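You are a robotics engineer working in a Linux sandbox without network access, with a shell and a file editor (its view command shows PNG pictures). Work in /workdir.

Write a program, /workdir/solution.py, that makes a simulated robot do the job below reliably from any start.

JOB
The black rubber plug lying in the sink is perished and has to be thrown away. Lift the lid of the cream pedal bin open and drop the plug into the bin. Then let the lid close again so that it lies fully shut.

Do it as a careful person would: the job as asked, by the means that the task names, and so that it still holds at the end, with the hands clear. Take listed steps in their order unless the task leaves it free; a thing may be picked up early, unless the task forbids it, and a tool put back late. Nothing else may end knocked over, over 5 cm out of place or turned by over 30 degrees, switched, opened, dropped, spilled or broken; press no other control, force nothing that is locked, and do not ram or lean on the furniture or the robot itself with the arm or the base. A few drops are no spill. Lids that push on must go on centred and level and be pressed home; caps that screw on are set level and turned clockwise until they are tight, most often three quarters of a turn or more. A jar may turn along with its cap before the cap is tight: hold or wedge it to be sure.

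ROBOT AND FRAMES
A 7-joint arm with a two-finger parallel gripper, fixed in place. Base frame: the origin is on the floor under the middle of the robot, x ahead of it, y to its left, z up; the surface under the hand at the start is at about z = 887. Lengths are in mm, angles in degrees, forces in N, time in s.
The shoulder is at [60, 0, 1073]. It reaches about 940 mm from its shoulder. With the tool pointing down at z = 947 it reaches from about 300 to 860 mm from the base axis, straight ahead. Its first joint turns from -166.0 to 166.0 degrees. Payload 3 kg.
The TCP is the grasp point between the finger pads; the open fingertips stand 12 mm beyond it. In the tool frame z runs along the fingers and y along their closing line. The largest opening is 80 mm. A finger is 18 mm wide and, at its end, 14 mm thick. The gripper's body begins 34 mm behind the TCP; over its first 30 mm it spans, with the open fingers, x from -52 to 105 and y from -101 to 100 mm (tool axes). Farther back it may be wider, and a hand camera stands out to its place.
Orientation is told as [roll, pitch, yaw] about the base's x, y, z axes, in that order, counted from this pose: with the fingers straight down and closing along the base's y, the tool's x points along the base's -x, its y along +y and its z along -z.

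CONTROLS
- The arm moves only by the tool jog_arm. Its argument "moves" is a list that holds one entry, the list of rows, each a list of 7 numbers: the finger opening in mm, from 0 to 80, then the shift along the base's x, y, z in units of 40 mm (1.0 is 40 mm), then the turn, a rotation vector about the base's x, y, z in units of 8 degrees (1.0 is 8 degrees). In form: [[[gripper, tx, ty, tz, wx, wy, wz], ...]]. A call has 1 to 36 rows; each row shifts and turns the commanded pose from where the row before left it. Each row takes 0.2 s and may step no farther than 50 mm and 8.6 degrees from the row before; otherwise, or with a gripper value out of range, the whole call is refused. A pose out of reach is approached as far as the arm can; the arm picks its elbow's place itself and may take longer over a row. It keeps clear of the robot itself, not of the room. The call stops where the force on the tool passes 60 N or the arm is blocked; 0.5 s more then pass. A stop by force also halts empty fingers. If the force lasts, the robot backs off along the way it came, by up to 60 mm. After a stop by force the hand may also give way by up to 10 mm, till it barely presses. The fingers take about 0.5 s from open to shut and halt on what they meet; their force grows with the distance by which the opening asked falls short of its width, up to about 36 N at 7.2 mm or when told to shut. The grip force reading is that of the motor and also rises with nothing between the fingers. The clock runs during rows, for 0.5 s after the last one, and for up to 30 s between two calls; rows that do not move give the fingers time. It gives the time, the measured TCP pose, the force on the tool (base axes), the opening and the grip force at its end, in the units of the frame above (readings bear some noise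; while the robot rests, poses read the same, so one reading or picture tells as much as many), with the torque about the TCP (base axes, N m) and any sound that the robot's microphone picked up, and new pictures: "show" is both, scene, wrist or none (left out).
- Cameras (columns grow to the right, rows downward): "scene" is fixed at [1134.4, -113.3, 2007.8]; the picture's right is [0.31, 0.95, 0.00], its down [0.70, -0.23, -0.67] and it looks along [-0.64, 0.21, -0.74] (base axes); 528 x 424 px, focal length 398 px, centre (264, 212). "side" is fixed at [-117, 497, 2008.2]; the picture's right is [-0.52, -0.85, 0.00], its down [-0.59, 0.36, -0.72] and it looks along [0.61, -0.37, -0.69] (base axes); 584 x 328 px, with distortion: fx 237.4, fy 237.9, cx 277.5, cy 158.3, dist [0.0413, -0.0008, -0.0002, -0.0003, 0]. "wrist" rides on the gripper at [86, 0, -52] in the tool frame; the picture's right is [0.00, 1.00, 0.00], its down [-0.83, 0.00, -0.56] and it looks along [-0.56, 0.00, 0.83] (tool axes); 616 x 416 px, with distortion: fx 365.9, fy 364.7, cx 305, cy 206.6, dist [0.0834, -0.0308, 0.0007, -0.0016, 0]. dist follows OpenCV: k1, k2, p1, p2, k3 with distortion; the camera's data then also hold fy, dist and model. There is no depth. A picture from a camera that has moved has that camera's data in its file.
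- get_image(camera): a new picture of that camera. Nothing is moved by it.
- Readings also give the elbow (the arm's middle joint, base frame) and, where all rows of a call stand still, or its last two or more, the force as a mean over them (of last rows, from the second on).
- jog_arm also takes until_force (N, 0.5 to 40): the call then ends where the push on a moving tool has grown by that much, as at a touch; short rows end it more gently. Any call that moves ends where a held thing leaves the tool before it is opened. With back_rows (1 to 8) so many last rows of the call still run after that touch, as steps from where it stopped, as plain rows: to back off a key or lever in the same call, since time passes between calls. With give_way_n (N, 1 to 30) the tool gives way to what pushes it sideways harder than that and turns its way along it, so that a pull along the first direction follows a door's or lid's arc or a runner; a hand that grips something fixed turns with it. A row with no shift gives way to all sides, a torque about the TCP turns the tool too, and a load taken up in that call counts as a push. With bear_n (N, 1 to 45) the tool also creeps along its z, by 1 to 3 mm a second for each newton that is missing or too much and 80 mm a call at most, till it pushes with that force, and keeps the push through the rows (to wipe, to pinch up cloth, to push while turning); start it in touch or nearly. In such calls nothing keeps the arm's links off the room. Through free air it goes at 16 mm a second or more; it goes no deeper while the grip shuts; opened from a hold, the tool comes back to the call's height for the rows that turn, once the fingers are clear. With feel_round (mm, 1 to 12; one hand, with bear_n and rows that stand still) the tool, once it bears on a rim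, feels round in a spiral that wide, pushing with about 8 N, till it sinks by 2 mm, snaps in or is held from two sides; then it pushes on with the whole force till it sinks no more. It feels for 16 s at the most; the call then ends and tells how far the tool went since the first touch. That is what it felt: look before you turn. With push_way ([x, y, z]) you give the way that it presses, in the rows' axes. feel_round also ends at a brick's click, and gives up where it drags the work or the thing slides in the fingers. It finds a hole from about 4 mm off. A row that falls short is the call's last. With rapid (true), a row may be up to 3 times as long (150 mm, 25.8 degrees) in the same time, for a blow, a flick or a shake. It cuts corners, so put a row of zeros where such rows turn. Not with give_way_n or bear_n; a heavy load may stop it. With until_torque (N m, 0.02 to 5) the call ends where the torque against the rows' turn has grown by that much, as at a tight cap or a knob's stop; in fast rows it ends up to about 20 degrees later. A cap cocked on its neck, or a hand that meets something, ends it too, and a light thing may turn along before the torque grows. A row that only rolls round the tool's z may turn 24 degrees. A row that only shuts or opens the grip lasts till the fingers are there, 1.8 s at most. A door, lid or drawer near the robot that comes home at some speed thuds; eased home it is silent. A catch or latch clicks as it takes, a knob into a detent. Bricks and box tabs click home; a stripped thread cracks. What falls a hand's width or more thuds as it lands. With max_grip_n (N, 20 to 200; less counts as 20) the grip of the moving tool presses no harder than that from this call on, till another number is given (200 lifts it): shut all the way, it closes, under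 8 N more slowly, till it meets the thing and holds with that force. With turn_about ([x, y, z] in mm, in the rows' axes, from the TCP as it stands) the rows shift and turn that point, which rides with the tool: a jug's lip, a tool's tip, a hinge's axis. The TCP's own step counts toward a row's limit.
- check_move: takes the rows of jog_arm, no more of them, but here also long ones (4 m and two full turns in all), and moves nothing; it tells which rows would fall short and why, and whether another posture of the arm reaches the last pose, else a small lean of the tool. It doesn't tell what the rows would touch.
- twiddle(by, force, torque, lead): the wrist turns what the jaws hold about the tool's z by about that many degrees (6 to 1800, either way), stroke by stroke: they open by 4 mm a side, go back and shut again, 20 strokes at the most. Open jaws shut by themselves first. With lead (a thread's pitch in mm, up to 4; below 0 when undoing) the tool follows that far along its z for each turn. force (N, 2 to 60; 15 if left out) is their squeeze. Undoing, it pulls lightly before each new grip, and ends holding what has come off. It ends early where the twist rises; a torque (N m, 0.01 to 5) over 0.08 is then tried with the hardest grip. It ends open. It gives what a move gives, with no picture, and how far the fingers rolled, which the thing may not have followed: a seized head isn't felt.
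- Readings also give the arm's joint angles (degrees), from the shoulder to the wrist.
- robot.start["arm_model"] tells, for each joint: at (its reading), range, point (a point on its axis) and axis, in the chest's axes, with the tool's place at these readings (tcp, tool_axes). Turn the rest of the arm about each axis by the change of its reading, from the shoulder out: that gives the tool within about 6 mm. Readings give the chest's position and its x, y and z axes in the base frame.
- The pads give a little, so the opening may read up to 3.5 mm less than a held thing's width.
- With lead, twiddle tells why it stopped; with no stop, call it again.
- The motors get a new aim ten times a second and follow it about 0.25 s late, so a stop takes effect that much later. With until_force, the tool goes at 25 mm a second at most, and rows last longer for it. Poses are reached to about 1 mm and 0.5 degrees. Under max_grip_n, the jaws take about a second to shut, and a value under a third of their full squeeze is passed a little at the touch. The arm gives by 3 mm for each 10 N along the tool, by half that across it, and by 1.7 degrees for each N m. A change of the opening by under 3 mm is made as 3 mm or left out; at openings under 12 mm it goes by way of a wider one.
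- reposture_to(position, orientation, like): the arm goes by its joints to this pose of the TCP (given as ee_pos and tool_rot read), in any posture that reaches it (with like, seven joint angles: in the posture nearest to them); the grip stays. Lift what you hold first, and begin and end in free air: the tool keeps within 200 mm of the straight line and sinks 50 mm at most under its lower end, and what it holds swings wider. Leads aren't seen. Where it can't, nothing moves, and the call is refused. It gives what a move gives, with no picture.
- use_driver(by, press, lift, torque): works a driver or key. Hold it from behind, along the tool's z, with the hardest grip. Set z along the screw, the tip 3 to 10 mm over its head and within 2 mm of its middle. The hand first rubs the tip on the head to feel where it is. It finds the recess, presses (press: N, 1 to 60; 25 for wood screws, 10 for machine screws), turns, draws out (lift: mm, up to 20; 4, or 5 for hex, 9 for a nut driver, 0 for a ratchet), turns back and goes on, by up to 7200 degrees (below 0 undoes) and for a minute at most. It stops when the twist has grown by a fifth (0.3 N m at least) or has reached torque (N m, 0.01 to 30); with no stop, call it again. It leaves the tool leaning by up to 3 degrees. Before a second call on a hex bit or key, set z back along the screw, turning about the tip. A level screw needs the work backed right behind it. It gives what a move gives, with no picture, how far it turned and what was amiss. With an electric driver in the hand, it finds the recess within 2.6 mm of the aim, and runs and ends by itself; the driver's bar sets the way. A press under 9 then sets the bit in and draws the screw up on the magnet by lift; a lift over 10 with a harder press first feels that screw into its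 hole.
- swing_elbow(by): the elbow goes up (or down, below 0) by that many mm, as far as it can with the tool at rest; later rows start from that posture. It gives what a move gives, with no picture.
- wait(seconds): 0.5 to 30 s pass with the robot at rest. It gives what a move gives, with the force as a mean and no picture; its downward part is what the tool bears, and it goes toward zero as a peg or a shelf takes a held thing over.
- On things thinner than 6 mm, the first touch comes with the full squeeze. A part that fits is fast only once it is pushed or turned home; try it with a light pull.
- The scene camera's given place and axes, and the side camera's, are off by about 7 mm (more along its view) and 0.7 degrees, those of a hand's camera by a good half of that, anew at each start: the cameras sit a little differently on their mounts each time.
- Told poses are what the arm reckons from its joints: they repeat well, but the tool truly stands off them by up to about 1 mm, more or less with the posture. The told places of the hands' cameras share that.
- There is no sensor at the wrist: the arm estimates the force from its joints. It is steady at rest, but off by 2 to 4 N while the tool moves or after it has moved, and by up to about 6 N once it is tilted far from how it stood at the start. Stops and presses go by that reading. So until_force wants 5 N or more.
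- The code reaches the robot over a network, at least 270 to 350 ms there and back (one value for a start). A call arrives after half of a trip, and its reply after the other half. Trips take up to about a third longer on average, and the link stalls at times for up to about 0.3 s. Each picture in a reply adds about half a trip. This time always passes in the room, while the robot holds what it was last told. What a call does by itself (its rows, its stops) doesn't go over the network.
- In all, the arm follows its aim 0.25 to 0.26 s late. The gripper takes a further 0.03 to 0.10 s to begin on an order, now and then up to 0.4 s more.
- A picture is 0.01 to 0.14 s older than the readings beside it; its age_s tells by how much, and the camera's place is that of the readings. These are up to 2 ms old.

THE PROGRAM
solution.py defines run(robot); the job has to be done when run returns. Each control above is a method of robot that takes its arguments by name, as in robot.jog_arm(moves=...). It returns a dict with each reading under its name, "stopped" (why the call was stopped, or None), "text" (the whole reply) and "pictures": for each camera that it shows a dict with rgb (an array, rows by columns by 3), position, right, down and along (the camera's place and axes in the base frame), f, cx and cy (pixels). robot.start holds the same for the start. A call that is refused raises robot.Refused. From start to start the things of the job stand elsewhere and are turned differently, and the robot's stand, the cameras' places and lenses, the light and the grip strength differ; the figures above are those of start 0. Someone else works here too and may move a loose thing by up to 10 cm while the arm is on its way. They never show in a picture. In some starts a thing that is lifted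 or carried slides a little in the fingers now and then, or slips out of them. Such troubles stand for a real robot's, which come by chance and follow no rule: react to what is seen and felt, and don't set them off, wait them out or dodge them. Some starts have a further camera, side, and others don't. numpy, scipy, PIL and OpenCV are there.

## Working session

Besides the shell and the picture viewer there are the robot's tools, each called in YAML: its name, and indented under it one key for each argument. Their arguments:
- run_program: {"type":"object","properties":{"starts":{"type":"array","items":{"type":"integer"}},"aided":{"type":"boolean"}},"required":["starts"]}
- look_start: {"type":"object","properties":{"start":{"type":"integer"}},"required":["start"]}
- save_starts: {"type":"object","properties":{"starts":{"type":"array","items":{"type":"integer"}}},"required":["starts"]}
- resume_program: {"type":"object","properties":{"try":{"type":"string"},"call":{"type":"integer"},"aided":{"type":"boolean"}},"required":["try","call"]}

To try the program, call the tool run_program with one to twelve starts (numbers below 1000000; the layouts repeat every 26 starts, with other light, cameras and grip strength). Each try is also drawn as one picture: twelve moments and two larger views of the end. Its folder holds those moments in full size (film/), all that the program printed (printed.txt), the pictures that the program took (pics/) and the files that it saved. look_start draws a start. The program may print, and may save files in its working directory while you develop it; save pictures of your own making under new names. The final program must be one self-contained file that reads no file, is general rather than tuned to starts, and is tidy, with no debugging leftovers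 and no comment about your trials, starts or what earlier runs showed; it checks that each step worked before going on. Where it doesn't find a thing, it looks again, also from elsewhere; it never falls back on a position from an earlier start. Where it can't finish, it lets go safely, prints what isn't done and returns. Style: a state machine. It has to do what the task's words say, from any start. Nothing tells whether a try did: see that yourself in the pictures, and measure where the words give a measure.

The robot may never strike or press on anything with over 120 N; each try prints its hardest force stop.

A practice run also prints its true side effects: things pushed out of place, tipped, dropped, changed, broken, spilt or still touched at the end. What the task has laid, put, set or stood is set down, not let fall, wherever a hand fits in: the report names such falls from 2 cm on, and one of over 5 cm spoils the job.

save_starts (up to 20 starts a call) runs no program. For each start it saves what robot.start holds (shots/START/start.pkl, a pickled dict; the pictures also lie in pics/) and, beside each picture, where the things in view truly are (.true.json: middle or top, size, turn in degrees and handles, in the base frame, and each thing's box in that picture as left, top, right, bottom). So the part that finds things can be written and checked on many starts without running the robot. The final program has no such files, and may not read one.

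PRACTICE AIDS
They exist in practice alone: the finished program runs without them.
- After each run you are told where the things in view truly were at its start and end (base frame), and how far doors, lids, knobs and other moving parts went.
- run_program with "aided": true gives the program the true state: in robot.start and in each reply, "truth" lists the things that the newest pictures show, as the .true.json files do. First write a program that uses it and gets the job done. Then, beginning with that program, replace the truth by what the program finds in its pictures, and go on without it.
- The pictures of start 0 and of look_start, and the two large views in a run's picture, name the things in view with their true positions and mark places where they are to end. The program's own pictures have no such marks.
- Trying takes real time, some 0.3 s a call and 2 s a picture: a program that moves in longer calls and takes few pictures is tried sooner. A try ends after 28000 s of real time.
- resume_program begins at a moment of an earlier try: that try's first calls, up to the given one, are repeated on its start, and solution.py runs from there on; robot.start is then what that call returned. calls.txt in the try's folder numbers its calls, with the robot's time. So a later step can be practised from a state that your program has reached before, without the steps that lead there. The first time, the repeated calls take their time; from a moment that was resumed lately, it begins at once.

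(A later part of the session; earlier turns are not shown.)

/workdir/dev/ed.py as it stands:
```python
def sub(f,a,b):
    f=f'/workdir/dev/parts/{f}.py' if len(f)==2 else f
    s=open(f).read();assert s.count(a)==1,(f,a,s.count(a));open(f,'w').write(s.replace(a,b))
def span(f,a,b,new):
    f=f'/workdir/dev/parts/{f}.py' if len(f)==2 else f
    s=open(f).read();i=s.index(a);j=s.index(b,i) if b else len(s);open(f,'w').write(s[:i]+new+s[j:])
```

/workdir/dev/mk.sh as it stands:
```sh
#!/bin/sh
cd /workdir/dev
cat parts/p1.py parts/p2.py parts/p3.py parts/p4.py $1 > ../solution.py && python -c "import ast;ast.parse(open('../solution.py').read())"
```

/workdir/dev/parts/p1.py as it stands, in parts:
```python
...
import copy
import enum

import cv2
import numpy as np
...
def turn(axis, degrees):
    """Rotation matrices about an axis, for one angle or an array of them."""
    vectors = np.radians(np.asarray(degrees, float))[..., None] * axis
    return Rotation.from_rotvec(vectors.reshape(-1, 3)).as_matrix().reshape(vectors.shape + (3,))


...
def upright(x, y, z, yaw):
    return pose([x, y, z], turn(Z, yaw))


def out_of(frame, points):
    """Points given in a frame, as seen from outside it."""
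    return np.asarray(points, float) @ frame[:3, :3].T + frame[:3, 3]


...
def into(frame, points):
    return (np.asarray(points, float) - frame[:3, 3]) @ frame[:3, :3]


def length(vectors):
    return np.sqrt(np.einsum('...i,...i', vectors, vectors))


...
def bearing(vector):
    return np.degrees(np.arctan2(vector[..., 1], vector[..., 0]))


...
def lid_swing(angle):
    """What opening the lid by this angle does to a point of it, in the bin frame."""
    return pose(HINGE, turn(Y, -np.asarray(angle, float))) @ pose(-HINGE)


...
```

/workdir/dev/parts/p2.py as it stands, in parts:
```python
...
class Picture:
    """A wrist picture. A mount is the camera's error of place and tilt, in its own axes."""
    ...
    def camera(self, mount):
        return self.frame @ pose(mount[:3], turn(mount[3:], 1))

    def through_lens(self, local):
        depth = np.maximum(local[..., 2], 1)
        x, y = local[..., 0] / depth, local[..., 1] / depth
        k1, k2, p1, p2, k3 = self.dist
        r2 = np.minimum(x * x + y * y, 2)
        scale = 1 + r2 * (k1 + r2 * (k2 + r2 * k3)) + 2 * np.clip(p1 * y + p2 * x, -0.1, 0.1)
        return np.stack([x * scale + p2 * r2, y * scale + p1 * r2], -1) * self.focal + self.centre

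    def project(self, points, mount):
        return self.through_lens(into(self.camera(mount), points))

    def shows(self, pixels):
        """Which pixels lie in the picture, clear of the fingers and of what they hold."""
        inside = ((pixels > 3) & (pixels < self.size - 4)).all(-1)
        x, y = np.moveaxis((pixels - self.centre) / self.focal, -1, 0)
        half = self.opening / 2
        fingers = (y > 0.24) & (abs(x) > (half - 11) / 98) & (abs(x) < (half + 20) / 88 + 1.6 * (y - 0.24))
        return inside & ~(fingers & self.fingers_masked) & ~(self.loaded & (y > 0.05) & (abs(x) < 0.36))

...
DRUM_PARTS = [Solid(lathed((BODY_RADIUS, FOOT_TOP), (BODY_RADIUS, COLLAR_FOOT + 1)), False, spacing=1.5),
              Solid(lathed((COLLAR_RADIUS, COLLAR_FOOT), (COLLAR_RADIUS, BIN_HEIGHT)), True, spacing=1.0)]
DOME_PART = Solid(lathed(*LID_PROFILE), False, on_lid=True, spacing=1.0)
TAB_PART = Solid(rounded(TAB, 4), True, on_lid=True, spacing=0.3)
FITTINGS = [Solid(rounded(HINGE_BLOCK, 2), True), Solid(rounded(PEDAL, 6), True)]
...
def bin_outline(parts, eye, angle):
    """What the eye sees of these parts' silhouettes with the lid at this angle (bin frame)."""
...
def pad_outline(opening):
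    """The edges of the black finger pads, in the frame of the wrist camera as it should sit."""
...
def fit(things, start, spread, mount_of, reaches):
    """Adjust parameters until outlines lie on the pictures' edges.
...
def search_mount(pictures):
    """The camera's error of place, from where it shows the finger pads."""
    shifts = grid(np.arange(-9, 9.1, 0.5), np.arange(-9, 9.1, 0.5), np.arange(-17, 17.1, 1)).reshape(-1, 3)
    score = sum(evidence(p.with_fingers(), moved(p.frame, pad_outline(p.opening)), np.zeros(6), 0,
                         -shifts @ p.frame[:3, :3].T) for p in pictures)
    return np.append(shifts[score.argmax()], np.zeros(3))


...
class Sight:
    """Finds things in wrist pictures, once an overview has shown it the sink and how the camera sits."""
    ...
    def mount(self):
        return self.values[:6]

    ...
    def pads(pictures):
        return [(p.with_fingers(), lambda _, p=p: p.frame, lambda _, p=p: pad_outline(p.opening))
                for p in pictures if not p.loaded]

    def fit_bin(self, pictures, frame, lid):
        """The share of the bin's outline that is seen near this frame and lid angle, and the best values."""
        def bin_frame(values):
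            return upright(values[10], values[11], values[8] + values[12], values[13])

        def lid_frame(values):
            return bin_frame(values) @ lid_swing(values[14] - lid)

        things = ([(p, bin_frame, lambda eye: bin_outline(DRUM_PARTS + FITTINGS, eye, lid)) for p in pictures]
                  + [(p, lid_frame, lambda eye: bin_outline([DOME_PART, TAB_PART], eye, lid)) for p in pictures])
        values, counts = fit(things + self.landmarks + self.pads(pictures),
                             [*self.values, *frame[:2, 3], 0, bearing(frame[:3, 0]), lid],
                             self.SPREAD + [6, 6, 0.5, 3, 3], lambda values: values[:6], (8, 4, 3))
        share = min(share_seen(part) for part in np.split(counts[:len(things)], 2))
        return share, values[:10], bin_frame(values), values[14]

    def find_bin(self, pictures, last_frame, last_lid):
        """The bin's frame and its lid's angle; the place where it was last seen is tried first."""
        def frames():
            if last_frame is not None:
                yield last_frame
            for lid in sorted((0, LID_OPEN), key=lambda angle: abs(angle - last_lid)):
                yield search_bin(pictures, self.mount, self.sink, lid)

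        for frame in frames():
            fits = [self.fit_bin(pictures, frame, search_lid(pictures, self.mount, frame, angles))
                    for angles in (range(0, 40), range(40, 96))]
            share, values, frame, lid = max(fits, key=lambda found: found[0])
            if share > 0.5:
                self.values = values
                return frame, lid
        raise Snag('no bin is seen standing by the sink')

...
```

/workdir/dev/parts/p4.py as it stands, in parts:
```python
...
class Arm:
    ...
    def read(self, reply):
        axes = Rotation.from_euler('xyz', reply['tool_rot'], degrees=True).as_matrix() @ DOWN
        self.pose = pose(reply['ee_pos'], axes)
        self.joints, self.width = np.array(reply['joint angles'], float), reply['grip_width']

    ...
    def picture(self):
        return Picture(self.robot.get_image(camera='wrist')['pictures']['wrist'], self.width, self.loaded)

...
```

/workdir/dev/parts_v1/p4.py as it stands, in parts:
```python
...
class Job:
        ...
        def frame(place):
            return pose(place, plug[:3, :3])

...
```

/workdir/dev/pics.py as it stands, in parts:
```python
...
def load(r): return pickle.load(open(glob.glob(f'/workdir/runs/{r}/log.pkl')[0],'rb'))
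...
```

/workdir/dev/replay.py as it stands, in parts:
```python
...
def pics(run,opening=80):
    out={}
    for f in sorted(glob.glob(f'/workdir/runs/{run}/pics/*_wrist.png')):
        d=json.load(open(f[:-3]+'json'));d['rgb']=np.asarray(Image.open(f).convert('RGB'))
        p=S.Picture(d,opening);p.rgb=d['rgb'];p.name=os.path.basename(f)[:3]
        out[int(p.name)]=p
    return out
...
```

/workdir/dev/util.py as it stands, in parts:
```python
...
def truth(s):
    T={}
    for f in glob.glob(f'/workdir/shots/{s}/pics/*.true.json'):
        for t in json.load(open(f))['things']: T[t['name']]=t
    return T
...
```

View /workdir/dev/a.jpg

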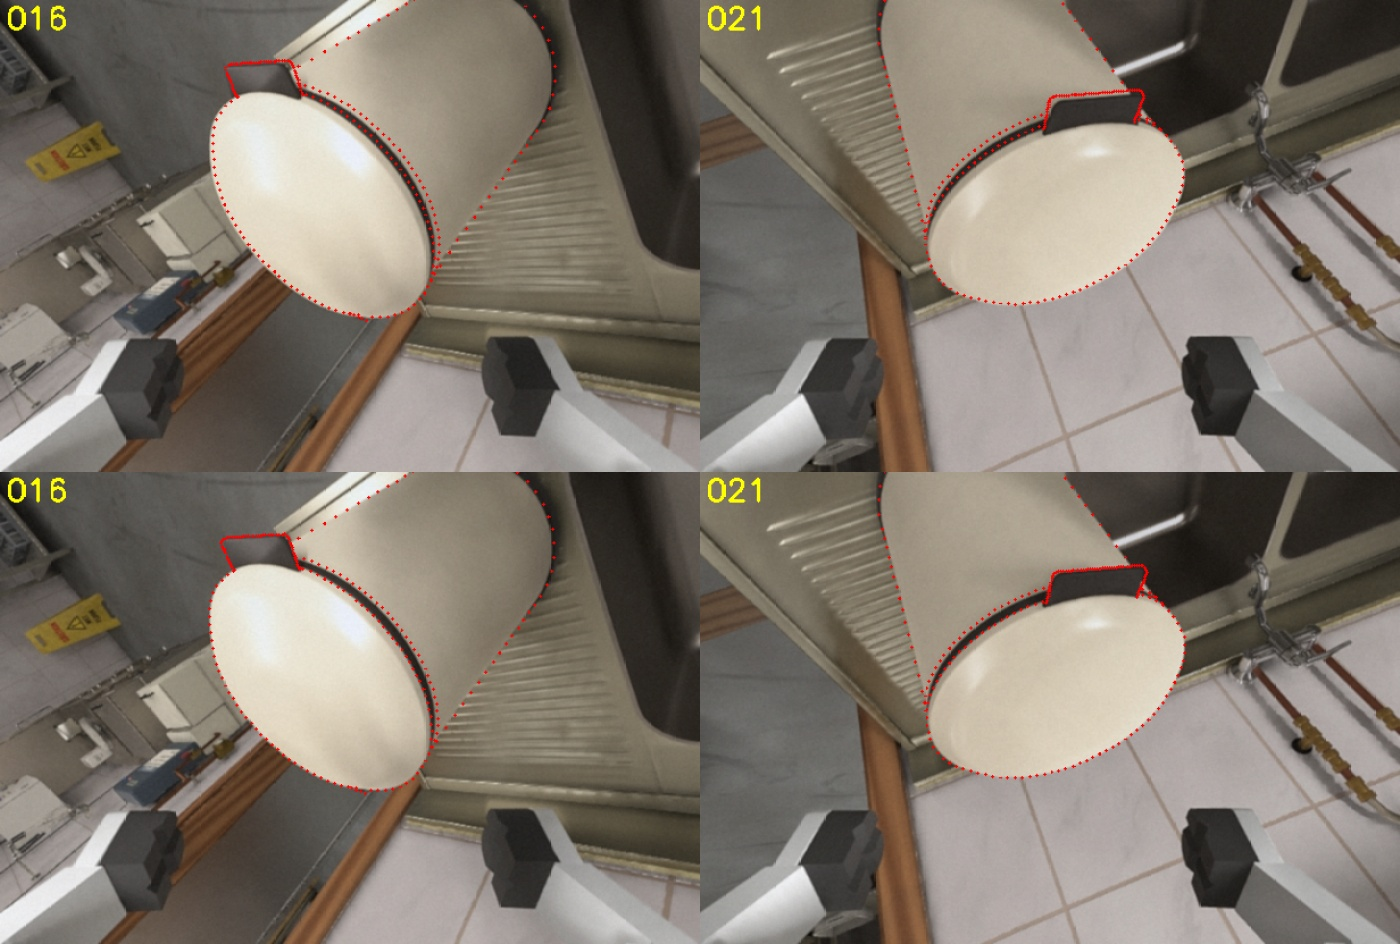

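```bash
cd /workdir/dev && cat tail.py; ls /workdir/runs | tr '\n' ' '; python -c "
from util import *
print(truth(23)['pedal bin']); print(truth(23)['pedal bin lid'])"; ls /workdir/shots | tr '\n' ' '; ls /workdir/runs/021_start92583
```

```text
# ---- development logging
import pickle, time
np.set_printoptions(precision=1, suppress=True, linewidth=200)
class Spy:
    def __init__(s, r):
        s.r = r; s.start = r.start; s.Refused = r.Refused; s.log = [('start', {}, dict(r.start), '')]; s.T = {}; s.where = ''; s.t = 0; s.out = open('notes.txt', 'w')
        s.see(r.start)
    def see(s, l):
        for t in l.get('truth') or []: s.T[t['name']] = t
        s.t = l.get('time', s.t)
    def say(s, *a): print(len(s.log) - 1, 't%.0f' % s.t, *a, file=s.out, flush=True)
    def __getattr__(s, n):
        f = getattr(s.r, n)
        def g(**k):
            try: l = f(**k)
            except s.Refused as e:
                s.log.append((n, k, str(e), s.where)); s.say('REFUSED', n, str(e)[:200]); raise
            s.log.append((n, k, dict(l), s.where)); s.see(l)
            x = {a: b for a, b in l.items() if a not in ('time','ee_pos','tool_rot','ft_force','ft_torque','grip_width','grip_force','joint angles','stopped','text','pictures','truth','elbow','chest position','chest axes','mean force','taken') and not a.startswith('joints allow')}
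            if x or l.get('stopped'): s.say('EXTRA', n, x, l.get('stopped'))
            if n == 'reposture_to' and abs(np.array(l['joint angles']) - k['like']).max() > 6: s.say('POSTURE', np.array(k['like']), l['joint angles'])
            return l
        return g
def run(robot):
    spy = Spy(robot); job = Job(spy)
    def wrap(o, n, after=None):
        f = getattr(o, n)
        def g(*a, **k):
            if not after: spy.where = n; spy.say('==', n)
            try: r = f(*a, **k)
            except Snag as e:
                if not after: spy.say('SNAG', e)
                raise
            if after: after(r, a)
            return r
        setattr(o, n, g)
    for st in State:
        if hasattr(job, st.name.lower()): wrap(job, st.name.lower())
    def bin_(r, a):
        T = spy.T.get('pedal bin'); L = spy.T.get('pedal bin lid'); t = [144, 0, 354]
        v = np.r_[r[2][:3, 3], bearing(r[2][:3, 0])]
        if T and L: v = into(upright(*T['centre'][:2], T['foot_top_z'][0], T['yaw'] - 90) @ lid_swing(L['now']), out_of(r[2] @ lid_swing(r[3]), t)) - t
        spy.say('  bin', v, 'lid %.1f' % r[3], L and L['now'], 'share %.2f' % r[0])
    def up_(r, a):
        T = spy.T.get('sink plug')
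        if a[4][3]: spy.say('  plug', r[0][:3, 3] - ([*T['centre'][:2], T['foot_top_z'][0] + 3] if T else 0), T and (T['tilt'], into(job.room.sink, T['centre'])), 'up %.2f share %.2f' % (r[0][2, 2], r[1]))
        else: spy.say('  confirm', r[0][:3, 3] - a[2][:3, 3], 'share %.2f' % r[1])
    wrap(Sight, 'find_plug', lambda r, a: spy.say('  score %.2f' % r[0]))
    wrap(Sight, 'fit_bin', bin_); wrap(Sight, 'follow_up', up_)
    wrap(job.arm, 'grip', lambda r, a: spy.say('  grip %.0f' % a[0], job.arm.width))
    wrap(Planner, 'lid_stroke', lambda r, a: spy.say('  stroke', np.round(r.choice), np.round(r.joints)))
    # HOOK
    try: job.run()
    finally:
        spy.say('end; mount', job.sight and job.sight.mount, 'cpu %.0f' % time.process_time())
        pickle.dump(dict(log=spy.log, mount=job.sight and job.sight.mount, sink=job.room and job.room.sink), open('log.pkl', 'wb'))
004_start19 005_start19 006_start19 007_start19 008_start0 008_start1 008_start11 008_start12 008_start13 008_start16 008_start2 008_start20 008_start23 008_start25 008_start5 008_start9 009_start0 009_start19 010_start0 010_start13 010_start19 010_start2 011_start1 011_start12 011_start14 011_start16 011_start2 011_start20 011_start21 011_start3 011_start5 011_start9 012_start10 012_start11 012_start15 012_start17 012_start4 012_start6 012_start7 012_start8 013_start26 013_start27 013_start28 013_start29 013_start31 013_start35 013_start38 013_start44 013_start48 013_start49 013_start50 013_start51 015_start39 015_start40 015_start42 015_start45 015_start46 015_start47 016_start103 016_start30 016_start32 016_start36 017_start207 017_start33 017_start34 017_start37 017_start41 018_start52 018_start63 019_start1040 019_start1041 019_start1042 019_start1043 019_start1044 019_start1045 019_start1046 019_start1047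 019_start1048 019_start1049 019_start1050 019_start1051 020_start1052 020_start1053 020_start1054 020_start1055 020_start1056 020_start1057 020_start1058 020_start1059 020_start1060 020_start1061 020_start1062 020_start1063 021_start1064 021_start1065 021_start123456 021_start20011 021_start234567 021_start31337 021_start47123 021_start58002 021_start69447 021_start70915 021_start81260 021_start92583 {'name': 'pedal bin', 'centre': [399.0, -316.0, 1062.0], 'size': [250.0, 250.0, 345.0], 'yaw': -104.0, 'tilt': 0, 'foot_top_z': [890.0, 1235.0], 'box': [227, 300, 349, 393]}
{'name': 'pedal bin lid', 'centre': [398.0, -315.0, 1253.0], 'handles': [[266.0, -284.0, 1241.0]], 'moves': 'turns', 'axis': [0.23, 0.97, 0.0], 'pivot': [521.0, -345.0, 1239.0], 'now': -0.0, 'shut_open': [0.0, 94.0], 'box': [217, 231, 348, 348]}
0 1 10 103 11 12 129 13 14 15 155 16 17 18 181 19 2 20 207 21 22 23 233 24 25 259 26 27 28 29 3 30 31 32 33 34 35 36 37 38 39 4 40 41 42 43 44 45 46 47 48 49 5 50 5001 5002 5003 5004 5005 5006 5007 5008 5009 5010 5011 5012 5013 5014 5015 5016 5017 5018 5019 5020 51 6 7 77 8 9 calls.txt
film
film.png
pics
printed.txt
solution.py
```

```bash
cd /workdir/dev && cp -r parts parts_v3 && cat > bin_eval.py <<'E'
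from replay import *
import pickle,time
from util import truth
def true_bin(n):
    k=n%26; T=truth(k if k!=25 else 25)
    if 'pedal bin' not in T: T=truth(k+26)
    T=T['pedal bin']; return S.upright(*T['centre'][:2],T['foot_top_z'][0],T['yaw']-90)
def err(fr,lid,T,tl=0):
    t=[144,0,354];return S.into(T@S.lid_swing(tl),S.out_of(fr@S.lid_swing(lid),t))-t
RUNS=[r for r in sorted(os.listdir('/workdir/runs')) if r>='011' and not r.endswith('start51') and not r.startswith('018')]
if __name__=='__main__':
    last={}
    of=S.fit
    ofb=S.Sight.fit_bin
    def fb(self,*a):
        r=ofb(self,*a);last.setdefault('s',[]).append('%.2f'%r[0]);return r
    S.Sight.fit_bin=fb
    for r in RUNS[int(sys.argv[1])::2]:
        T=true_bin(int(r[9:]));P=list(pics(r).values())[1:];t0=time.process_time()
        o=r.ljust(16)
        try:
            s=S.Sight(P[:5]);last.clear();fr,lid=s.find_bin(P[:5],None,0)
            o+=' dz %5.1f lid %4.1f %s %s |'%(fr[2,3]-T[2,3],lid,str(err(fr,lid,T)).ljust(17),' '.join(last['s']));last.clear()
            fr,lid=s.find_bin(P[5:7],fr,lid)
            o+=' dz %5.1f lid %4.1f %s %s'%(fr[2,3]-T[2,3],lid,str(err(fr,lid,T)).ljust(17),' '.join(last['s']))
        except S.Snag as e: o+=f' SNAG {e} {last}'
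        print(o,'t%.0f'%(time.process_time()-t0),flush=True)
E
export OMP_NUM_THREADS=1; (python bin_eval.py 0 >o0.txt & python bin_eval.py 1 >o1.txt; wait); sort o0.txt o1.txt
```

```text
011_start1       dz  -0.4 lid  0.0 [-0.  -0.9 -0.4]  0.90 0.18 | dz  -0.1 lid -0.1 [ 2.5  3.1 -0.6]  0.76 0.48 t9
011_start12      dz   0.4 lid -0.1 [-0.3  1.1  0.1]  0.88 0.29 | dz  -0.4 lid -0.0 [ 2.3 -3.5 -0.6]  0.74 0.49 t8
011_start14      dz   0.4 lid -0.0 [-0.5  1.3  0.3]  0.81 0.23 | dz  -0.2 lid 85.6 [-252.5   -2.8  263.4] 0.56 0.60 t8
011_start16      dz   0.4 lid -0.2 [-0.3 -0.9 -0.3]  0.83 0.26 | dz   0.6 lid -0.0 [ 0.4 -6.9  0.6]  0.67 0.54 t9
011_start2       dz  -1.2 lid  0.1 [ 1.   0.4 -0.6]  0.85 0.12 | dz  -1.3 lid -0.1 [ 4.4 -2.2 -1.6]  0.76 0.54 t8
011_start20      dz   0.1 lid  0.0 [0.7 1.8 0.1]     0.87 0.19 | dz  -0.9 lid  0.0 [ 0.2 -2.3 -0.8]  0.72 0.62 t8
011_start21      dz   0.1 lid -0.0 [0.2 0.3 0. ]     0.81 0.07 | dz  -0.5 lid -0.0 [ 1.4 -3.4 -0.5]  0.85 0.43 t8
011_start3       dz   0.8 lid -0.1 [0.1 2.  0.5]     0.85 0.07 | dz   0.2 lid -0.1 [ 2.4  5.3 -0.1]  0.78 0.47 t8
011_start5       dz   0.1 lid -0.1 [ 0.3  1.6 -0.2]  0.80 0.17 | dz  -0.8 lid -0.1 [ 2.3  4.9 -1.1]  0.81 0.35 t9
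011_start9       dz   0.8 lid -0.2 [-0.1 -0.2 -0. ]  0.94 0.18 | dz   1.4 lid  0.0 [2.6 2.3 1.5]     0.71 0.49 t8
012_start10      dz   0.3 lid -0.1 [ 0.6 -0.1 -0.1]  0.91 0.17 | dz   0.3 lid -0.2 [ 0.5  0.5 -0.6]  0.87 0.27 t9
012_start11      dz   0.9 lid -0.3 [-0.9  0.6 -0.4]  0.89 0.13 | dz   0.2 lid -0.2 [-0.3  1.3 -0.9]  0.87 0.14 t9
012_start15      dz  -0.2 lid -0.1 [-0.6  0.4 -0.6]  0.76 0.00 | dz  -0.5 lid  0.0 [ 0.2  0.9 -0.4]  0.83 0.11 t9
012_start17      dz   0.5 lid -0.0 [1.2 1.1 0.5]     0.83 0.15 | dz  -0.8 lid  0.1 [ 0.7  0.5 -0.6]  0.77 0.22 t9
012_start4       dz   0.4 lid -0.1 [ 0.8  1.5 -0.1]  0.79 0.12 | dz  -0.2 lid -0.0 [ 0.4  2.4 -0.2]  0.86 0.16 t9
012_start6       dz   1.5 lid -0.1 [1.5 0.  1.1]     0.70 0.25 | dz   1.2 lid -0.0 [1.5 0.8 1. ]     0.85 0.17 t9
012_start7       dz   0.8 lid -0.1 [-1.4  0.5  0.4]  0.86 0.35 | dz   0.7 lid -0.2 [-0.6 -0.5 -0.1]  0.77 0.08 t8
012_start8       dz   0.7 lid  0.0 [-0.4  0.2  0.9]  0.86 0.15 | dz   0.3 lid -0.1 [-0.6  1.  -0.1]  0.88 0.22 t9
013_start26      dz  -0.6 lid -0.2 [ 1.1 -1.2 -1.7]  0.96 0.00 | dz  -1.3 lid -0.1 [ 0.9 -0.6 -1.8]  0.86 0.16 t9
013_start27      dz   0.8 lid -0.1 [ 0.3 -0.8  0.2]  0.91 0.00 | dz   0.5 lid -0.1 [ 0.4 -0.5  0.2]  0.88 0.23 t8
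013_start28      dz   1.3 lid -0.0 [1.  0.3 1.3]     0.84 0.05 | dz  -0.2 lid  0.0 [ 0.5 -0.4 -0.2]  0.79 0.17 t9
013_start29      dz   1.6 lid -0.1 [0.6 1.8 0.9]     0.84 0.00 | dz   0.1 lid -0.0 [ 0.8  1.4 -0. ]  0.77 0.18 t9
013_start31      dz  -0.0 lid -0.0 [ 0.6  2.1 -0.2]  0.77 0.05 | dz  -0.6 lid  0.1 [ 1.6  1.7 -0. ]  0.85 0.16 t9
013_start35      dz   1.2 lid -0.3 [-0.5 -1.1 -0.1]  0.90 0.05 | dz   0.9 lid -0.3 [-0.8 -0.3 -0.5]  0.80 0.15 t8
013_start38      dz   0.2 lid -0.1 [ 0.6  1.6 -0.3]  0.79 0.05 | dz   0.2 lid -0.1 [ 0.3  1.3 -0. ]  0.88 0.11 t7
013_start44      dz   0.6 lid -0.1 [0.1 0.9 0.2]     0.92 0.34 | dz  -0.1 lid -0.1 [ 0.4  1.1 -0.5]  0.89 0.16 t9
013_start48      dz   1.8 lid -0.2 [0.3 0.1 0.8]     0.71 0.10 | dz   0.8 lid -0.1 [0.9 0.4 0.6]     0.84 0.09 t9
013_start49      dz   0.3 lid -0.1 [0.3 0.7 0. ]     0.87 0.24 | dz  -0.2 lid -0.0 [ 0.2  0.4 -0.3]  0.86 0.26 t8
013_start50      dz   1.6 lid -0.2 [ 0.6 -0.6  0.8]  0.81 0.32 | dz  -0.2 lid -0.1 [ 0.6  0.6 -0.9]  0.79 0.29 t9
015_start39      dz   1.6 lid -0.3 [-0.1  0.7  0.2]  0.77 0.15 | dz   0.3 lid -0.1 [-0.2  0.2 -0.2]  0.91 0.18 t9
015_start40      dz   1.2 lid -0.1 [-0.8  0.9  0.8]  0.83 0.40 | dz   0.5 lid -0.0 [-0.7  0.6  0.4]  0.70 0.32 t8
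015_start42      dz   0.8 lid -0.0 [ 0.2 -1.2  0.7]  0.91 0.13 | dz   0.7 lid -0.1 [-0.2  0.6  0.3]  0.88 0.17 t9
015_start45      dz   0.4 lid  0.0 [1.2 0.4 0.6]     0.81 0.00 | dz  -0.4 lid -0.1 [ 0.5  0.1 -0.7]  0.68 0.13 t8
015_start46      dz  -0.3 lid  0.0 [-0.3 -1.  -0.1]  0.94 0.25 | dz  -0.8 lid -0.0 [-0.4  0.2 -0.9]  0.89 0.17 t9
015_start47      dz  -0.5 lid -0.0 [-0.6  1.7 -0.5]  0.85 0.00 | dz   0.3 lid -0.0 [0.2 0.1 0. ]     0.75 0.14 t9
016_start103     dz  17.2 lid -0.1 [-175.8 -244.3   16.8] 0.84 0.16 | dz  16.3 lid -0.1 [-177.2 -244.1   15.7] 0.87 0.16 t9
016_start30      dz  -0.3 lid -0.1 [ 0.2  1.3 -0.7]  0.77 0.15 | dz  -0.1 lid -0.0 [ 0.3  1.3 -0.2]  0.85 0.20 t9
016_start32      dz   1.7 lid -0.1 [0.8 0.1 1.1]     0.70 0.14 | dz   1.0 lid  0.0 [0.9 0.4 1. ]     0.85 0.03 t9
016_start36      dz   0.3 lid  0.0 [ 0.2 -0.3  0.3]  0.93 0.18 | dz   0.2 lid -0.2 [ 0.  -0.5 -0.9]  0.92 0.21 t9
017_start207     dz  17.2 lid  0.0 [-283.5 -255.6   17.2] 0.85 0.21 | dz  16.0 lid  0.0 [-283.3 -256.1   16.1] 0.86 0.19 t9
017_start33      dz   0.5 lid -0.1 [-1.2 -0.5  0. ]  0.85 0.25 | dz   0.4 lid -0.0 [-0.3 -1.   0.2]  0.75 0.03 t8
017_start34      dz   0.5 lid  0.1 [-0.4  0.2  0.8]  0.85 0.33 | dz   0.3 lid -0.1 [-0.9  1.1 -0.3]  0.89 0.24 t9
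017_start37      dz  -0.6 lid -0.0 [-0.3  0.4 -0.8]  0.92 0.14 | dz  -0.8 lid -0.2 [-0.4  0.5 -1.6]  0.84 0.16 t9
017_start41      dz   0.4 lid -0.1 [-0.2 -1.4  0.1]  0.74 0.05 | dz   0.0 lid -0.1 [ 0.3 -1.  -0.4]  0.83 0.05 t9
019_start1040    dz  -0.2 lid -0.1 [ 0.6 -1.7 -0.8]  0.96 0.10 | dz  -0.2 lid -0.2 [ 0.  -1.4 -1. ]  0.85 0.19 t8
019_start1041    dz   1.4 lid -0.1 [ 0.3 -0.2  0.8]  0.93 0.00 | dz   1.4 lid -0.1 [ 0.3 -0.1  1.1]  0.87 0.16 t8
019_start1042    dz   0.4 lid  0.1 [ 0.8 -0.3  0.6]  0.86 0.05 | dz  -0.6 lid -0.0 [-0.1  0.5 -0.7]  0.79 0.22 t8
019_start1043    dz   1.4 lid -0.2 [0.1 2.1 0.6]     0.85 0.00 | dz   0.6 lid -0.2 [ 0.4  2.  -0.2]  0.81 0.14 t8
019_start1044    dz   0.9 lid -0.1 [0.5 1.7 0.3]     0.77 0.18 | dz   0.1 lid -0.1 [-0.4  2.1 -0.4]  0.84 0.18 t9
019_start1045    dz   0.1 lid -0.0 [0.6 1.4 0.1]     0.76 0.05 | dz  -0.4 lid -0.1 [ 0.2  0.5 -0.7]  0.85 0.09 t9
019_start1046    dz   1.9 lid -0.2 [ 0.9 -0.1  1.2]  0.70 0.30 | dz   0.5 lid -0.0 [1.  0.1 0.4]     0.83 0.12 t9
019_start1047    dz   0.4 lid -0.0 [-0.3 -0.   0.4]  0.87 0.30 | dz   0.3 lid -0.1 [-0.3 -0.3 -0.1]  0.75 0.12 t8
019_start1048    dz   1.0 lid -0.0 [0.  0.1 0.8]     0.87 0.20 | dz   0.1 lid -0.1 [-0.5  1.2 -0.4]  0.85 0.15 t9
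019_start1049    dz   0.2 lid -0.2 [ 0.1 -0.9 -0.8]  0.90 0.00 | dz   0.4 lid -0.2 [ 0.4  0.3 -0.4]  0.87 0.08 t9
019_start1050    dz  -0.3 lid -0.1 [ 0.  -0.6 -0.8]  0.94 0.12 | dz  -0.4 lid -0.0 [-0.2 -1.1 -0.6]  0.88 0.26 t9
019_start1051    dz  -1.3 lid  0.2 [ 1.   0.9 -0.3]  0.93 0.16 | dz  -0.2 lid -0.1 [-0.3  1.7 -0.5]  0.86 0.23 t9
020_start1052    dz  -0.2 lid -0.1 [-1.1  1.1 -0.6]  0.82 0.10 | dz  -0.1 lid -0.1 [-0.4  0.9 -0.5]  0.86 0.15 t9
020_start1053    dz   1.1 lid -0.2 [-0.2  0.6  0.1]  0.74 0.14 | dz   0.7 lid -0.2 [-0.5  0.6 -0.2]  0.85 0.19 t10
020_start1054    dz   0.8 lid -0.1 [-0.4  2.   0.4]  0.81 0.10 | dz   1.2 lid -0.1 [-0.4  1.9  0.6]  0.80 0.23 t9
020_start1055    dz   0.4 lid -0.1 [-0.2 -0.5 -0.2]  0.70 0.05 | dz   0.3 lid -0.0 [-0.5  0.1  0.3]  0.82 0.04 t9
020_start1056    dz   0.9 lid -0.1 [ 0.1 -1.3  0.6]  0.87 0.11 | dz   0.0 lid -0.2 [-0.7  0.1 -0.7]  0.91 0.09 t9
020_start1057    dz   0.9 lid  0.1 [1.  0.6 1.3]     0.83 0.00 | dz   0.1 lid -0.1 [ 0.9  0.3 -0.2]  0.77 0.16 t9
020_start1058    dz   0.3 lid -0.1 [0.5 1.1 0.1]     0.91 0.25 | dz   0.0 lid -0.2 [ 0.2  1.5 -0.9]  0.89 0.29 t10
020_start1059    dz  -1.0 lid  0.0 [-1.2 -0.9 -0.9]  0.89 0.00 | dz  -0.3 lid -0.0 [-0.1 -0.7 -0.3]  0.86 0.13 t9
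020_start1060    dz   0.0 lid  0.1 [ 0.3 -0.6  0.3]  0.94 0.22 | dz  -0.0 lid -0.1 [-0.8  0.4 -0.7]  0.89 0.20 t9
020_start1061    dz  -0.0 lid  0.0 [ 0.9 -2.2  0.1]  0.89 0.00 | dz  -0.5 lid -0.0 [ 0.2 -0.  -0.6]  0.87 0.18 t9
020_start1062    dz   2.1 lid -0.1 [-0.1 -0.1  1.5]  0.71 0.35 | dz   0.4 lid -0.1 [-0.9  0.2 -0. ]  0.82 0.09 t9
020_start1063    dz  -0.1 lid -0.1 [ 0.7  1.3 -0.3]  0.86 0.42 | dz   0.3 lid -0.1 [ 0.8  1.5 -0. ]  0.88 0.32 t8
021_start1064    dz   1.8 lid -0.1 [ 0.2 -0.2  1.2]  0.91 0.39 | dz   0.6 lid -0.0 [0.6 0.8 0.6]     0.91 0.34 t9
021_start1065    dz  16.3 lid -0.1 [-148.7  -97.4   15.8] 0.89 0.00 | dz  15.7 lid -0.1 [-148.2  -97.3   15.4] 0.86 0.11 t9
021_start123456  dz   1.1 lid -0.1 [0.9 0.2 0.8]     0.89 0.30 | dz   0.2 lid -0.1 [ 0.3  1.  -0.2]  0.82 0.18 t9
021_start20011   dz   0.5 lid  0.0 [0.9 0.9 0.6]     0.84 0.15 | dz  -0.7 lid  0.0 [ 0.7  0.6 -0.6]  0.78 0.19 t9
021_start234567  dz   0.8 lid -0.1 [-0.2 -2.6  0.5]  0.87 0.00 | dz  -0.4 lid -0.1 [-0.5 -0.9 -0.7]  0.87 0.17 t9
021_start31337   dz   0.9 lid -0.1 [-0.6 -0.3  0.6]  0.75 0.40 | dz   1.2 lid -0.2 [ 0.2 -1.1  0.4]  0.66 0.15 t9
021_start47123   dz  -0.8 lid  0.1 [ 1.7 -0.6 -0.5]  0.90 0.16 | dz  -0.1 lid -0.1 [ 0.   0.1 -0.6]  0.86 0.18 t10
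021_start58002   dz   1.7 lid -0.1 [0.4 0.3 1.2]     0.72 0.25 | dz   0.7 lid -0.1 [-0.2  0.6  0.4]  0.81 0.17 t10
021_start69447   dz  -3.1 lid -0.2 [-0.9 -0.5 -4.1]  0.91 0.00 | dz   0.4 lid -0.1 [-2.9 -2.5 -0.2]  0.76 0.16 t9
021_start70915   dz   2.0 lid -0.2 [0.1 1.5 1.2]     0.75 0.16 | dz  -0.4 lid -0.1 [ 0.3  0.3 -0.8]  0.88 0.18 t9
021_start81260   dz   1.3 lid -0.0 [ 0.1 -0.1  1.3]  0.83 0.12 | dz   0.2 lid -0.1 [-0.2 -1.4 -0.1]  0.92 0.28 t9
021_start92583   dz  -6.4 lid  0.2 [-1.5  0.8 -5.4]  0.87 0.27 | dz  -1.0 lid -0.8 [-289.6   -2.7   -4.5] 0.28 0.20 0.27 0.22 0.50 0.17 t13
```

```bash
cd /workdir/dev && cat > lens.py <<'E'
from bin_eval import *
def project(self,points,mount):
    px=self.through_lens(S.into(self.camera(mount[:6]),points))
    if len(mount)>6:
        d=px-self.centre;r2=((d/self.focal)**2).sum(-1,keepdims=True)
        px=self.centre+d*(1+mount[6]/100+mount[9]*r2/100)+mount[7:9]
    return px
S.Picture.project=project
oc=S.Picture.camera
S.Picture.camera=lambda s,m:oc(s,m[:6])
np.set_printoptions(precision=2)
for r in sys.argv[1:]:
    T=true_bin(int(r[9:]));P=list(pics(r).values())[1:]
    s=S.Sight(P[:5]);fr,lid=s.find_bin(P[:5],None,0)
    bf=lambda v:S.upright(v[10],v[11],v[8]+v[12],v[13])
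    things=[(p,bf,lambda eye:S.bin_outline(S.BIN_PARTS,eye,0)) for p in P[:7]]
    for sp in ([1e-3]*4,[2,1e-3,1e-3,1e-3],[2,5,5,3]):
        v0=s.values.copy();v0[8]=T[2,3]
        v,c=S.fit(things+s.landmarks,[*v0,*T[:2,3],0,S.bearing(T[:3,0]),0,0,0,0],s.SPREAD+[6,6,.5,3]+sp,lambda v:np.r_[v[:6],v[14:]],(8,6,4,3,3))
        print(r,P[0].focal,v[:6],v[14:],S.into(T,bf(v)[:3,3]),c[:7].sum(0),c[7:12].sum(0),c[12:].sum(0))
E
OMP_NUM_THREADS=1 python lens.py 021_start92583 021_start69447 020_start1063 021_start31337 021_start70915 019_start1041
```

```text
021_start92583 [365.9 364.7] [  2.81   5.29 -11.39   0.44   0.42   0.04] [-0. -0. -0. -0.] [-1.79 -2.25 -2.79] [637 860] [265 298] [212 220]
021_start92583 [365.9 364.7] [ 3.15  4.79 -9.65  0.17  0.27  0.1 ] [-1.44 -0.   -0.   -0.  ] [-1.13 -1.   -0.72] [759 871] [243 300] [214 220]
021_start92583 [365.9 364.7] [ 3.12  4.74 -9.8   0.33  0.23  0.08] [-1.24 -0.35 -1.24 -0.37] [-1.25 -1.01 -0.66] [760 871] [249 300] [215 220]
021_start69447 [365.9 364.7] [  0.13  -0.14 -11.14  -0.01  -0.22   0.08] [-0. -0. -0. -0.] [-2.6  -0.02 -0.64] [605 764] [78 88] [206 220]
021_start69447 [365.9 364.7] [-0.02 -0.06 -9.99  0.04 -0.17  0.04] [-1.11 -0.   -0.    0.  ] [-0.9   0.17  0.33] [668 771] [74 88] [206 220]
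021_start69447 [365.9 364.7] [ -0.06  -0.05 -10.17   0.22  -0.23   0.04] [-1.14 -0.56 -1.18  0.25] [-0.62  0.14  0.42] [669 772] [76 89] [206 220]
020_start1063 [365.9 364.7] [-1.73 -0.76 -4.36 -0.11 -0.13  0.21] [-0. -0. -0. -0.] [ 0.86 -0.08  0.09] [779 884] [260 295] [213 220]
020_start1063 [365.9 364.7] [-1.73 -0.76 -4.33 -0.12 -0.13  0.21] [-0.03 -0.   -0.   -0.  ] [ 0.88 -0.07  0.13] [775 884] [261 295] [213 220]
020_start1063 [365.9 364.7] [-1.78 -0.8  -4.4   0.02 -0.16  0.18] [ 0.13 -0.25 -1.1  -0.39] [ 0.78 -0.06  0.17] [779 884] [261 296] [214 220]
021_start31337 [365.9 364.7] [-2.59 -2.31 -0.75 -0.28 -0.04  0.23] [0. 0. 0. 0.] [0.42 0.44 0.94] [672 866] [303 343] [208 220]
021_start31337 [365.9 364.7] [-2.62 -2.3  -0.93 -0.28 -0.03  0.23] [0.17 0.   0.   0.  ] [0.3  0.29 0.77] [670 866] [308 342] [212 220]
021_start31337 [365.9 364.7] [-2.54 -2.27 -0.86 -0.33  0.05  0.25] [ 0.11  0.83  0.44 -0.02] [0.24 0.57 0.79] [673 867] [292 342] [213 220]
021_start70915 [365.9 364.7] [-0.99  1.03  4.56  0.17  0.35 -0.35] [ 0. -0.  0.  0.] [0.44 0.08 0.46] [ 984 1157] [174 209] [217 220]
021_start70915 [365.9 364.7] [-1.04  1.12  4.19  0.23  0.37 -0.36] [ 0.34 -0.   -0.    0.  ] [0.52 0.02 0.05] [ 975 1156] [175 208] [217 220]
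021_start70915 [365.9 364.7] [-1.05  1.12  4.14  0.29  0.35 -0.36] [ 0.35 -0.15 -0.36  0.  ] [0.54 0.02 0.04] [ 973 1156] [175 208] [217 220]
019_start1041 [365.9 364.7] [-0.6   0.02 -3.84 -0.09 -0.23 -0.19] [ 0. -0.  0.  0.] [0.52 0.96 1.44] [669 740] [75 86] [214 220]
019_start1041 [365.9 364.7] [-0.59  0.03 -3.96 -0.09 -0.23 -0.19] [ 0.1 -0.  -0.  -0. ] [0.41 0.94 1.34] [667 739] [75 86] [214 220]
019_start1041 [365.9 364.7] [-0.58  0.02 -3.92 -0.07 -0.28 -0.18] [ 0.14 -0.34 -0.17 -0.21] [0.36 0.93 1.37] [666 739] [76 87] [214 220]
```

```bash
cd /workdir/dev && sed -i 's/for sp in (\[1e-3\]\*4,\[2,1e-3,1e-3,1e-3\],\[2,5,5,3\]):/for sp in ([2,1e-3,1e-3,1e-3],[2,5,5,3]):/' lens.py && export OMP_NUM_THREADS=1; R=$(ls ../runs | awk '$0>="012"' | grep -v -E 'start(51|103|207|1065)$|^018'); (python lens.py $(echo "$R" | awk 'NR%2') > o0.txt & python lens.py $(echo "$R" | awk 'NR%2==0') > o1.txt; wait); python - <<'E'
import re,numpy as np
np.set_printoptions(precision=2,suppress=True,linewidth=170)
L=open('o0.txt').read().splitlines()+open('o1.txt').read().splitlines()
def g(l): return [np.array(x.split(),float) for x in re.findall(r'\[([^\]]*)\]',l)]
A=[g(l) for l in L[::2]];B=[g(l) for l in L[1::2]]
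z=np.array([a[2][0] for a in A]);print(np.sort(z),z.std())
print('mount',np.array([a[1] for a in A]).std(0),np.array([a[1] for a in A]).mean(0),abs(np.array([a[1] for a in A])).max(0))
print('full',np.array([a[2] for a in B]).std(0),np.array([a[2] for a in B]).mean(0),abs(np.array([a[2] for a in B])).max(0))
print(set(tuple(a[0]) for a in A))
print(np.corrcoef(z,[a[1][2] for a in A])[0,1])
E
```

```text
[-1.44 -1.11 -0.15 -0.08 -0.08 -0.07 -0.07 -0.06 -0.05 -0.04 -0.04 -0.03 -0.02 -0.02 -0.02  0.01  0.01  0.02  0.03  0.03  0.04  0.07  0.08  0.09  0.09  0.09  0.09  0.09
  0.1   0.1   0.11  0.11  0.11  0.12  0.13  0.14  0.14  0.14  0.15  0.15  0.15  0.16  0.16  0.16  0.17  0.17  0.17  0.17  0.18  0.19  0.19  0.2   0.2   0.21  0.21  0.21
  0.21  0.21  0.23  0.25  0.25  0.25  0.26  0.28  0.29  0.31  0.34] 0.26134733240980074
mount [2.1  2.07 4.81 0.23 0.25 0.24] [-0.36  0.13 -1.06 -0.03  0.08 -0.01] [ 5.1   4.92 11.    0.76  0.57  0.57]
full [0.26 0.5  0.71 0.23] [ 0.1  -0.16 -0.36 -0.08] [1.24 1.53 2.13 0.77]
{(np.float64(365.9), np.float64(364.7))}
0.4173439788362017
```

```bash
cd /workdir/dev && python - <<'E'
import re,numpy as np
np.set_printoptions(precision=2,suppress=True,linewidth=170)
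L=open('o0.txt').read().splitlines()+open('o1.txt').read().splitlines()
def g(l): return [np.array(x.split(),float) for x in re.findall(r'\[([^\]]*)\]',l)]
A=[g(l) for l in L[::2]]
a=np.array(sorted((a[1][2],a[2][0]) for a in A));print(a[:12].T);print(a[-8:].T)
E
grep -n "mount\|values\[" parts/p*.py | grep -v "def \|self.mount\|, mount" 
```

```text
[[-11.   -10.81 -10.51  -9.99  -9.78  -9.65  -8.12  -7.16  -6.72  -6.19  -6.11  -5.6 ]
 [ -0.06  -0.15   0.08  -1.11  -0.07  -1.44   0.11   0.14   0.15   0.14   0.15   0.2 ]]
[[4.64 4.97 5.86 6.11 6.47 6.55 6.72 8.93]
 [0.25 0.28 0.25 0.03 0.16 0.1  0.26 0.11]]
parts/p2.py:4:    """A wrist picture. A mount is the camera's error of place and tilt, in its own axes."""
parts/p2.py:22:        return self.frame @ pose(mount[:3], turn(mount[3:], 1))
parts/p2.py:33:        return self.through_lens(into(self.camera(mount), points))
parts/p2.py:221:        mount = mount_of(values)
parts/p2.py:222:        return [Match(picture, outline_of(into(frame_of(values), picture.camera(mount)[:3, 3])),
parts/p2.py:286:    outlines = [bin_outline(parts, into(frame, p.camera(mount)[:3, 3]), angle) for p in pictures]
parts/p2.py:298:                lambda _: mount, (6,))[0]
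parts/p2.py:312:    SPREAD = [3, 3, 4, 0.3, 0.3, 0.3, 20, 20, 15, 3]  # of the mount and of the sink's x, y, z and yaw
parts/p2.py:316:        self.landmarks = [(p, lambda values: upright(*values[6:10]), lambda _: rim) for p in overview]
parts/p2.py:318:        mount = search_mount(overview)
parts/p2.py:320:                                  lambda values: values[:6], (12, 6, 3))
parts/p2.py:326:        return self.values[:6]
parts/p2.py:330:        return upright(*self.values[6:])
parts/p2.py:340:            return upright(values[10], values[11], values[8] + values[12], values[13])
parts/p2.py:343:            return bin_frame(values) @ lid_swing(values[14] - lid)
parts/p2.py:349:                             self.SPREAD + [6, 6, 0.5, 3, 3], lambda values: values[:6], (8, 4, 3))
parts/p2.py:351:        return share, values[:10], bin_frame(values), values[14]
```

```bash
cd /workdir/dev && python - <<'E'
from ed import *
sub('p2','''    """A wrist picture. A mount is the camera's error of place and tilt, in its own axes."""''',
'''    """A wrist picture. A mount is the camera's error of place and tilt, in its own axes, and of focal length."""''')
sub('p2',"turn(mount[3:], 1)","turn(mount[3:6], 1)")
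span('p2',"    def through_lens(self, local):","    def shows(self",'''    def project(self, points, mount):
        local = into(self.camera(mount), points)
        depth = np.maximum(local[..., 2], 1) / (1 + mount[6])
        x, y = local[..., 0] / depth, local[..., 1] / depth
        k1, k2, p1, p2, k3 = self.dist
        r2 = np.minimum(x * x + y * y, 2)
        scale = 1 + r2 * (k1 + r2 * (k2 + r2 * k3)) + 2 * np.clip(p1 * y + p2 * x, -0.1, 0.1)
        return np.stack([x * scale + p2 * r2, y * scale + p1 * r2], -1) * self.focal + self.centre

''')
sub('p2',"pad_outline(p.opening)), np.zeros(6), 0,","pad_outline(p.opening)), np.zeros(7), 0,")
sub('p2',"return np.append(shifts[score.argmax()], np.zeros(3))","return np.append(shifts[score.argmax()], np.zeros(4))")
sub('p2',"SPREAD = [3, 3, 4, 0.3, 0.3, 0.3, 20, 20, 15, 3]","SPREAD = [3, 3, 4, 0.3, 0.3, 0.3, 0.008, 20, 20, 15, 3]")
sub('p2',"upright(*values[6:10])","upright(*values[7:11])")
sub('p2',"lambda values: values[:6], (12, 6, 3))","lambda values: values[:7], (12, 6, 3))")
sub('p2',"return self.values[:6]","return self.values[:7]")
sub('p2',"upright(*self.values[6:])","upright(*self.values[7:])")
span('p2',"    def fit_bin(","    def find_bin(",'''    def fit_bin(self, pictures, frame, lid):
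        """How well a bin near this frame and lid angle fits, and the best values.

        The drum, the lid and the black parts that tell its heading each have to be seen.
        """
        def bin_frame(values):
            return upright(values[11], values[12], values[9] + values[13], values[14])

        def lid_frame(values):
            return bin_frame(values) @ lid_swing(values[15] - lid)

        things = [(p, lid_frame if parts[0].on_lid else bin_frame, functools.partial(bin_outline, parts, angle=lid))
                  for parts in (DRUM_PARTS, FITTINGS, [DOME_PART], [TAB_PART]) for p in pictures]
        values, counts = fit(things + self.landmarks + self.pads(pictures),
                             [*self.values, *frame[:2, 3], 0, bearing(frame[:3, 0]), lid],
                             self.SPREAD + [6, 6, 0.5, 3, 3], lambda values: values[:7], (8, 4, 3))
        drum, fittings, dome, tab = np.split(counts[:len(things)], 4)
        share = min(map(share_seen, (drum, dome + tab, fittings + tab)))
        return share, values[:11], bin_frame(values), values[15]

''')
sub('p1',"import enum\n","import enum\nimport functools\n")
E
./mk.sh; cat > bin_eval2.py <<'E'
# all find_bin calls of logged runs, and the first two of unaided ones; optional told-focal error
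from bin_eval import *
zoom=float(sys.argv[2]) if len(sys.argv)>2 else 0
def mk(d,w,loaded=False):
    d=dict(d);d['f']*=1+zoom/100;d['fy']*=1+zoom/100
    p=S.Picture(d,w,loaded);p.rgb=d['rgb'];p.name='';return p
def groups(r):
    f=f'/workdir/runs/{r}/log.pkl'
    if not os.path.exists(f):
        P=list(pics(r).values())[1:]
        for p in P: p.focal=p.focal*(1+zoom/100)
        T=true_bin(int(r[9:])) if not r.endswith('1065') else S.upright(700,14,890.3,-126)
        return [(P[:5],T,0),(P[5:7],T,0)]
    L=pickle.load(open(f,'rb'))['log'];TT={};G=[];cur=[]
    for n,k,l,w in L:
        if not isinstance(l,dict): continue
        for t in l.get('truth') or []: TT[t['name']]=t
        if n=='get_image' and w in('survey','check_bin'):
            cur.append(mk(l['pictures']['wrist'],l['grip_width'],l['grip_width']<25))
            if len(cur)==(5 if w=='survey' else 2):
                T=TT['pedal bin'];G.append((cur,S.upright(*T['centre'][:2],T['foot_top_z'][0],T['yaw']-90),TT['pedal bin lid']['now']));cur=[]
    return G[:5]
if __name__=='__main__':
    log=[];of=S.fit;lastc=[0]
    def f(*a):
        v,c=of(*a);lastc[0]=c;return v,c
    S.fit=f
    ofb=S.Sight.fit_bin
    def fb(self,P,*a):
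        r=ofb(self,P,*a);log.append((r[0],lastc[0][:4*len(P)].reshape(4,-1,2).sum(1)));return r
    S.Sight.fit_bin=fb
    out=[]
    for r in [r for r in RUNS if r>='012'][int(sys.argv[1])::2][::int(sys.argv[3]) if len(sys.argv)>3 else 1]:
        fr,lid=None,0
        for i,(P,T,tl) in enumerate(groups(r)):
            log.clear()
            try:
                if i==0: s=S.Sight(P)
                fr,lid=s.find_bin(P,fr,85*(tl>40))
                out.append(dict(run=r,i=i,err=err(fr,lid,T,tl),dz=fr[2,3]-T[2,3],dl=lid-tl,tl=tl,n=len(log),best=max(log,key=lambda x:x[0]),zoom=s.mount[6]*100))
            except S.Snag as e:
                print(r,i,'SNAG',e,[round(x[0],2) for x in log],flush=True)
                if i==0: break
    pickle.dump(out,open(f'be{sys.argv[1]}.pkl','wb'))
E
cat > be_sum.py <<'E'
import pickle,numpy as np
np.set_printoptions(precision=2,suppress=True,linewidth=170)
R=pickle.load(open('be0.pkl','rb'))+pickle.load(open('be1.pkl','rb'))
for name,sel in (('survey',lambda r:r['i']==0),('shut',lambda r:r['i']>0 and r['tl']<40),('open',lambda r:r['tl']>40)):
    Q=[r for r in R if sel(r)];E=np.array([[*r['err'],r['dz'],r['dl'],r['zoom']] for r in Q])
    print(name,len(Q),'mean',E.mean(0),'std',E.std(0),'max',abs(E).max(0))
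    C=np.array([r['best'][1] for r in Q]);sh=lambda c:np.sort(c[:,0]/np.maximum(c[:,1],20))[:4]
    print('  drum',sh(C[:,0]),'dome+tab',sh(C[:,2]+C[:,3]),'fit+tab',sh(C[:,1]+C[:,3]),'tab',sh(C[:,3]))
    for r in Q:
        if r['n']>2 or abs(r['err']).max()>3.5 or r['best'][0]<.6: print('    ',r['run'],r['i'],r['n'],r['err'],'%.2f'%r['best'][0],r['best'][1].tolist())
E
export OMP_NUM_THREADS=1; (python bin_eval2.py 0 & python bin_eval2.py 1; wait); python be_sum.py
```

```text
Traceback (most recent call last):
  File "/workdir/dev/bin_eval2.py", line 35, in <module>
    for i,(P,T,tl) in enumerate(groups(r)):
                                ~~~~~~^^^
  File "/workdir/dev/bin_eval2.py", line 19, in groups
    cur.append(mk(l['pictures']['wrist'],l['grip_width'],l['grip_width']<25))
                                         ~^^^^^^^^^^^^^^
KeyError: 'grip_width'
Traceback (most recent call last):
  File "/workdir/dev/bin_eval2.py", line 35, in <module>
    for i,(P,T,tl) in enumerate(groups(r)):
                                ~~~~~~^^^
  File "/workdir/dev/bin_eval2.py", line 19, in groups
    cur.append(mk(l['pictures']['wrist'],l['grip_width'],l['grip_width']<25))
                                         ~^^^^^^^^^^^^^^
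KeyError: 'grip_width'
Traceback (most recent call last):
  File "/workdir/dev/be_sum.py", line 3, in <module>
    R=pickle.load(open('be0.pkl','rb'))+pickle.load(open('be1.pkl','rb'))
                  ~~~~^^^^^^^^^^^^^^^^
FileNotFoundError: [Errno 2] No such file or directory: 'be0.pkl'
```

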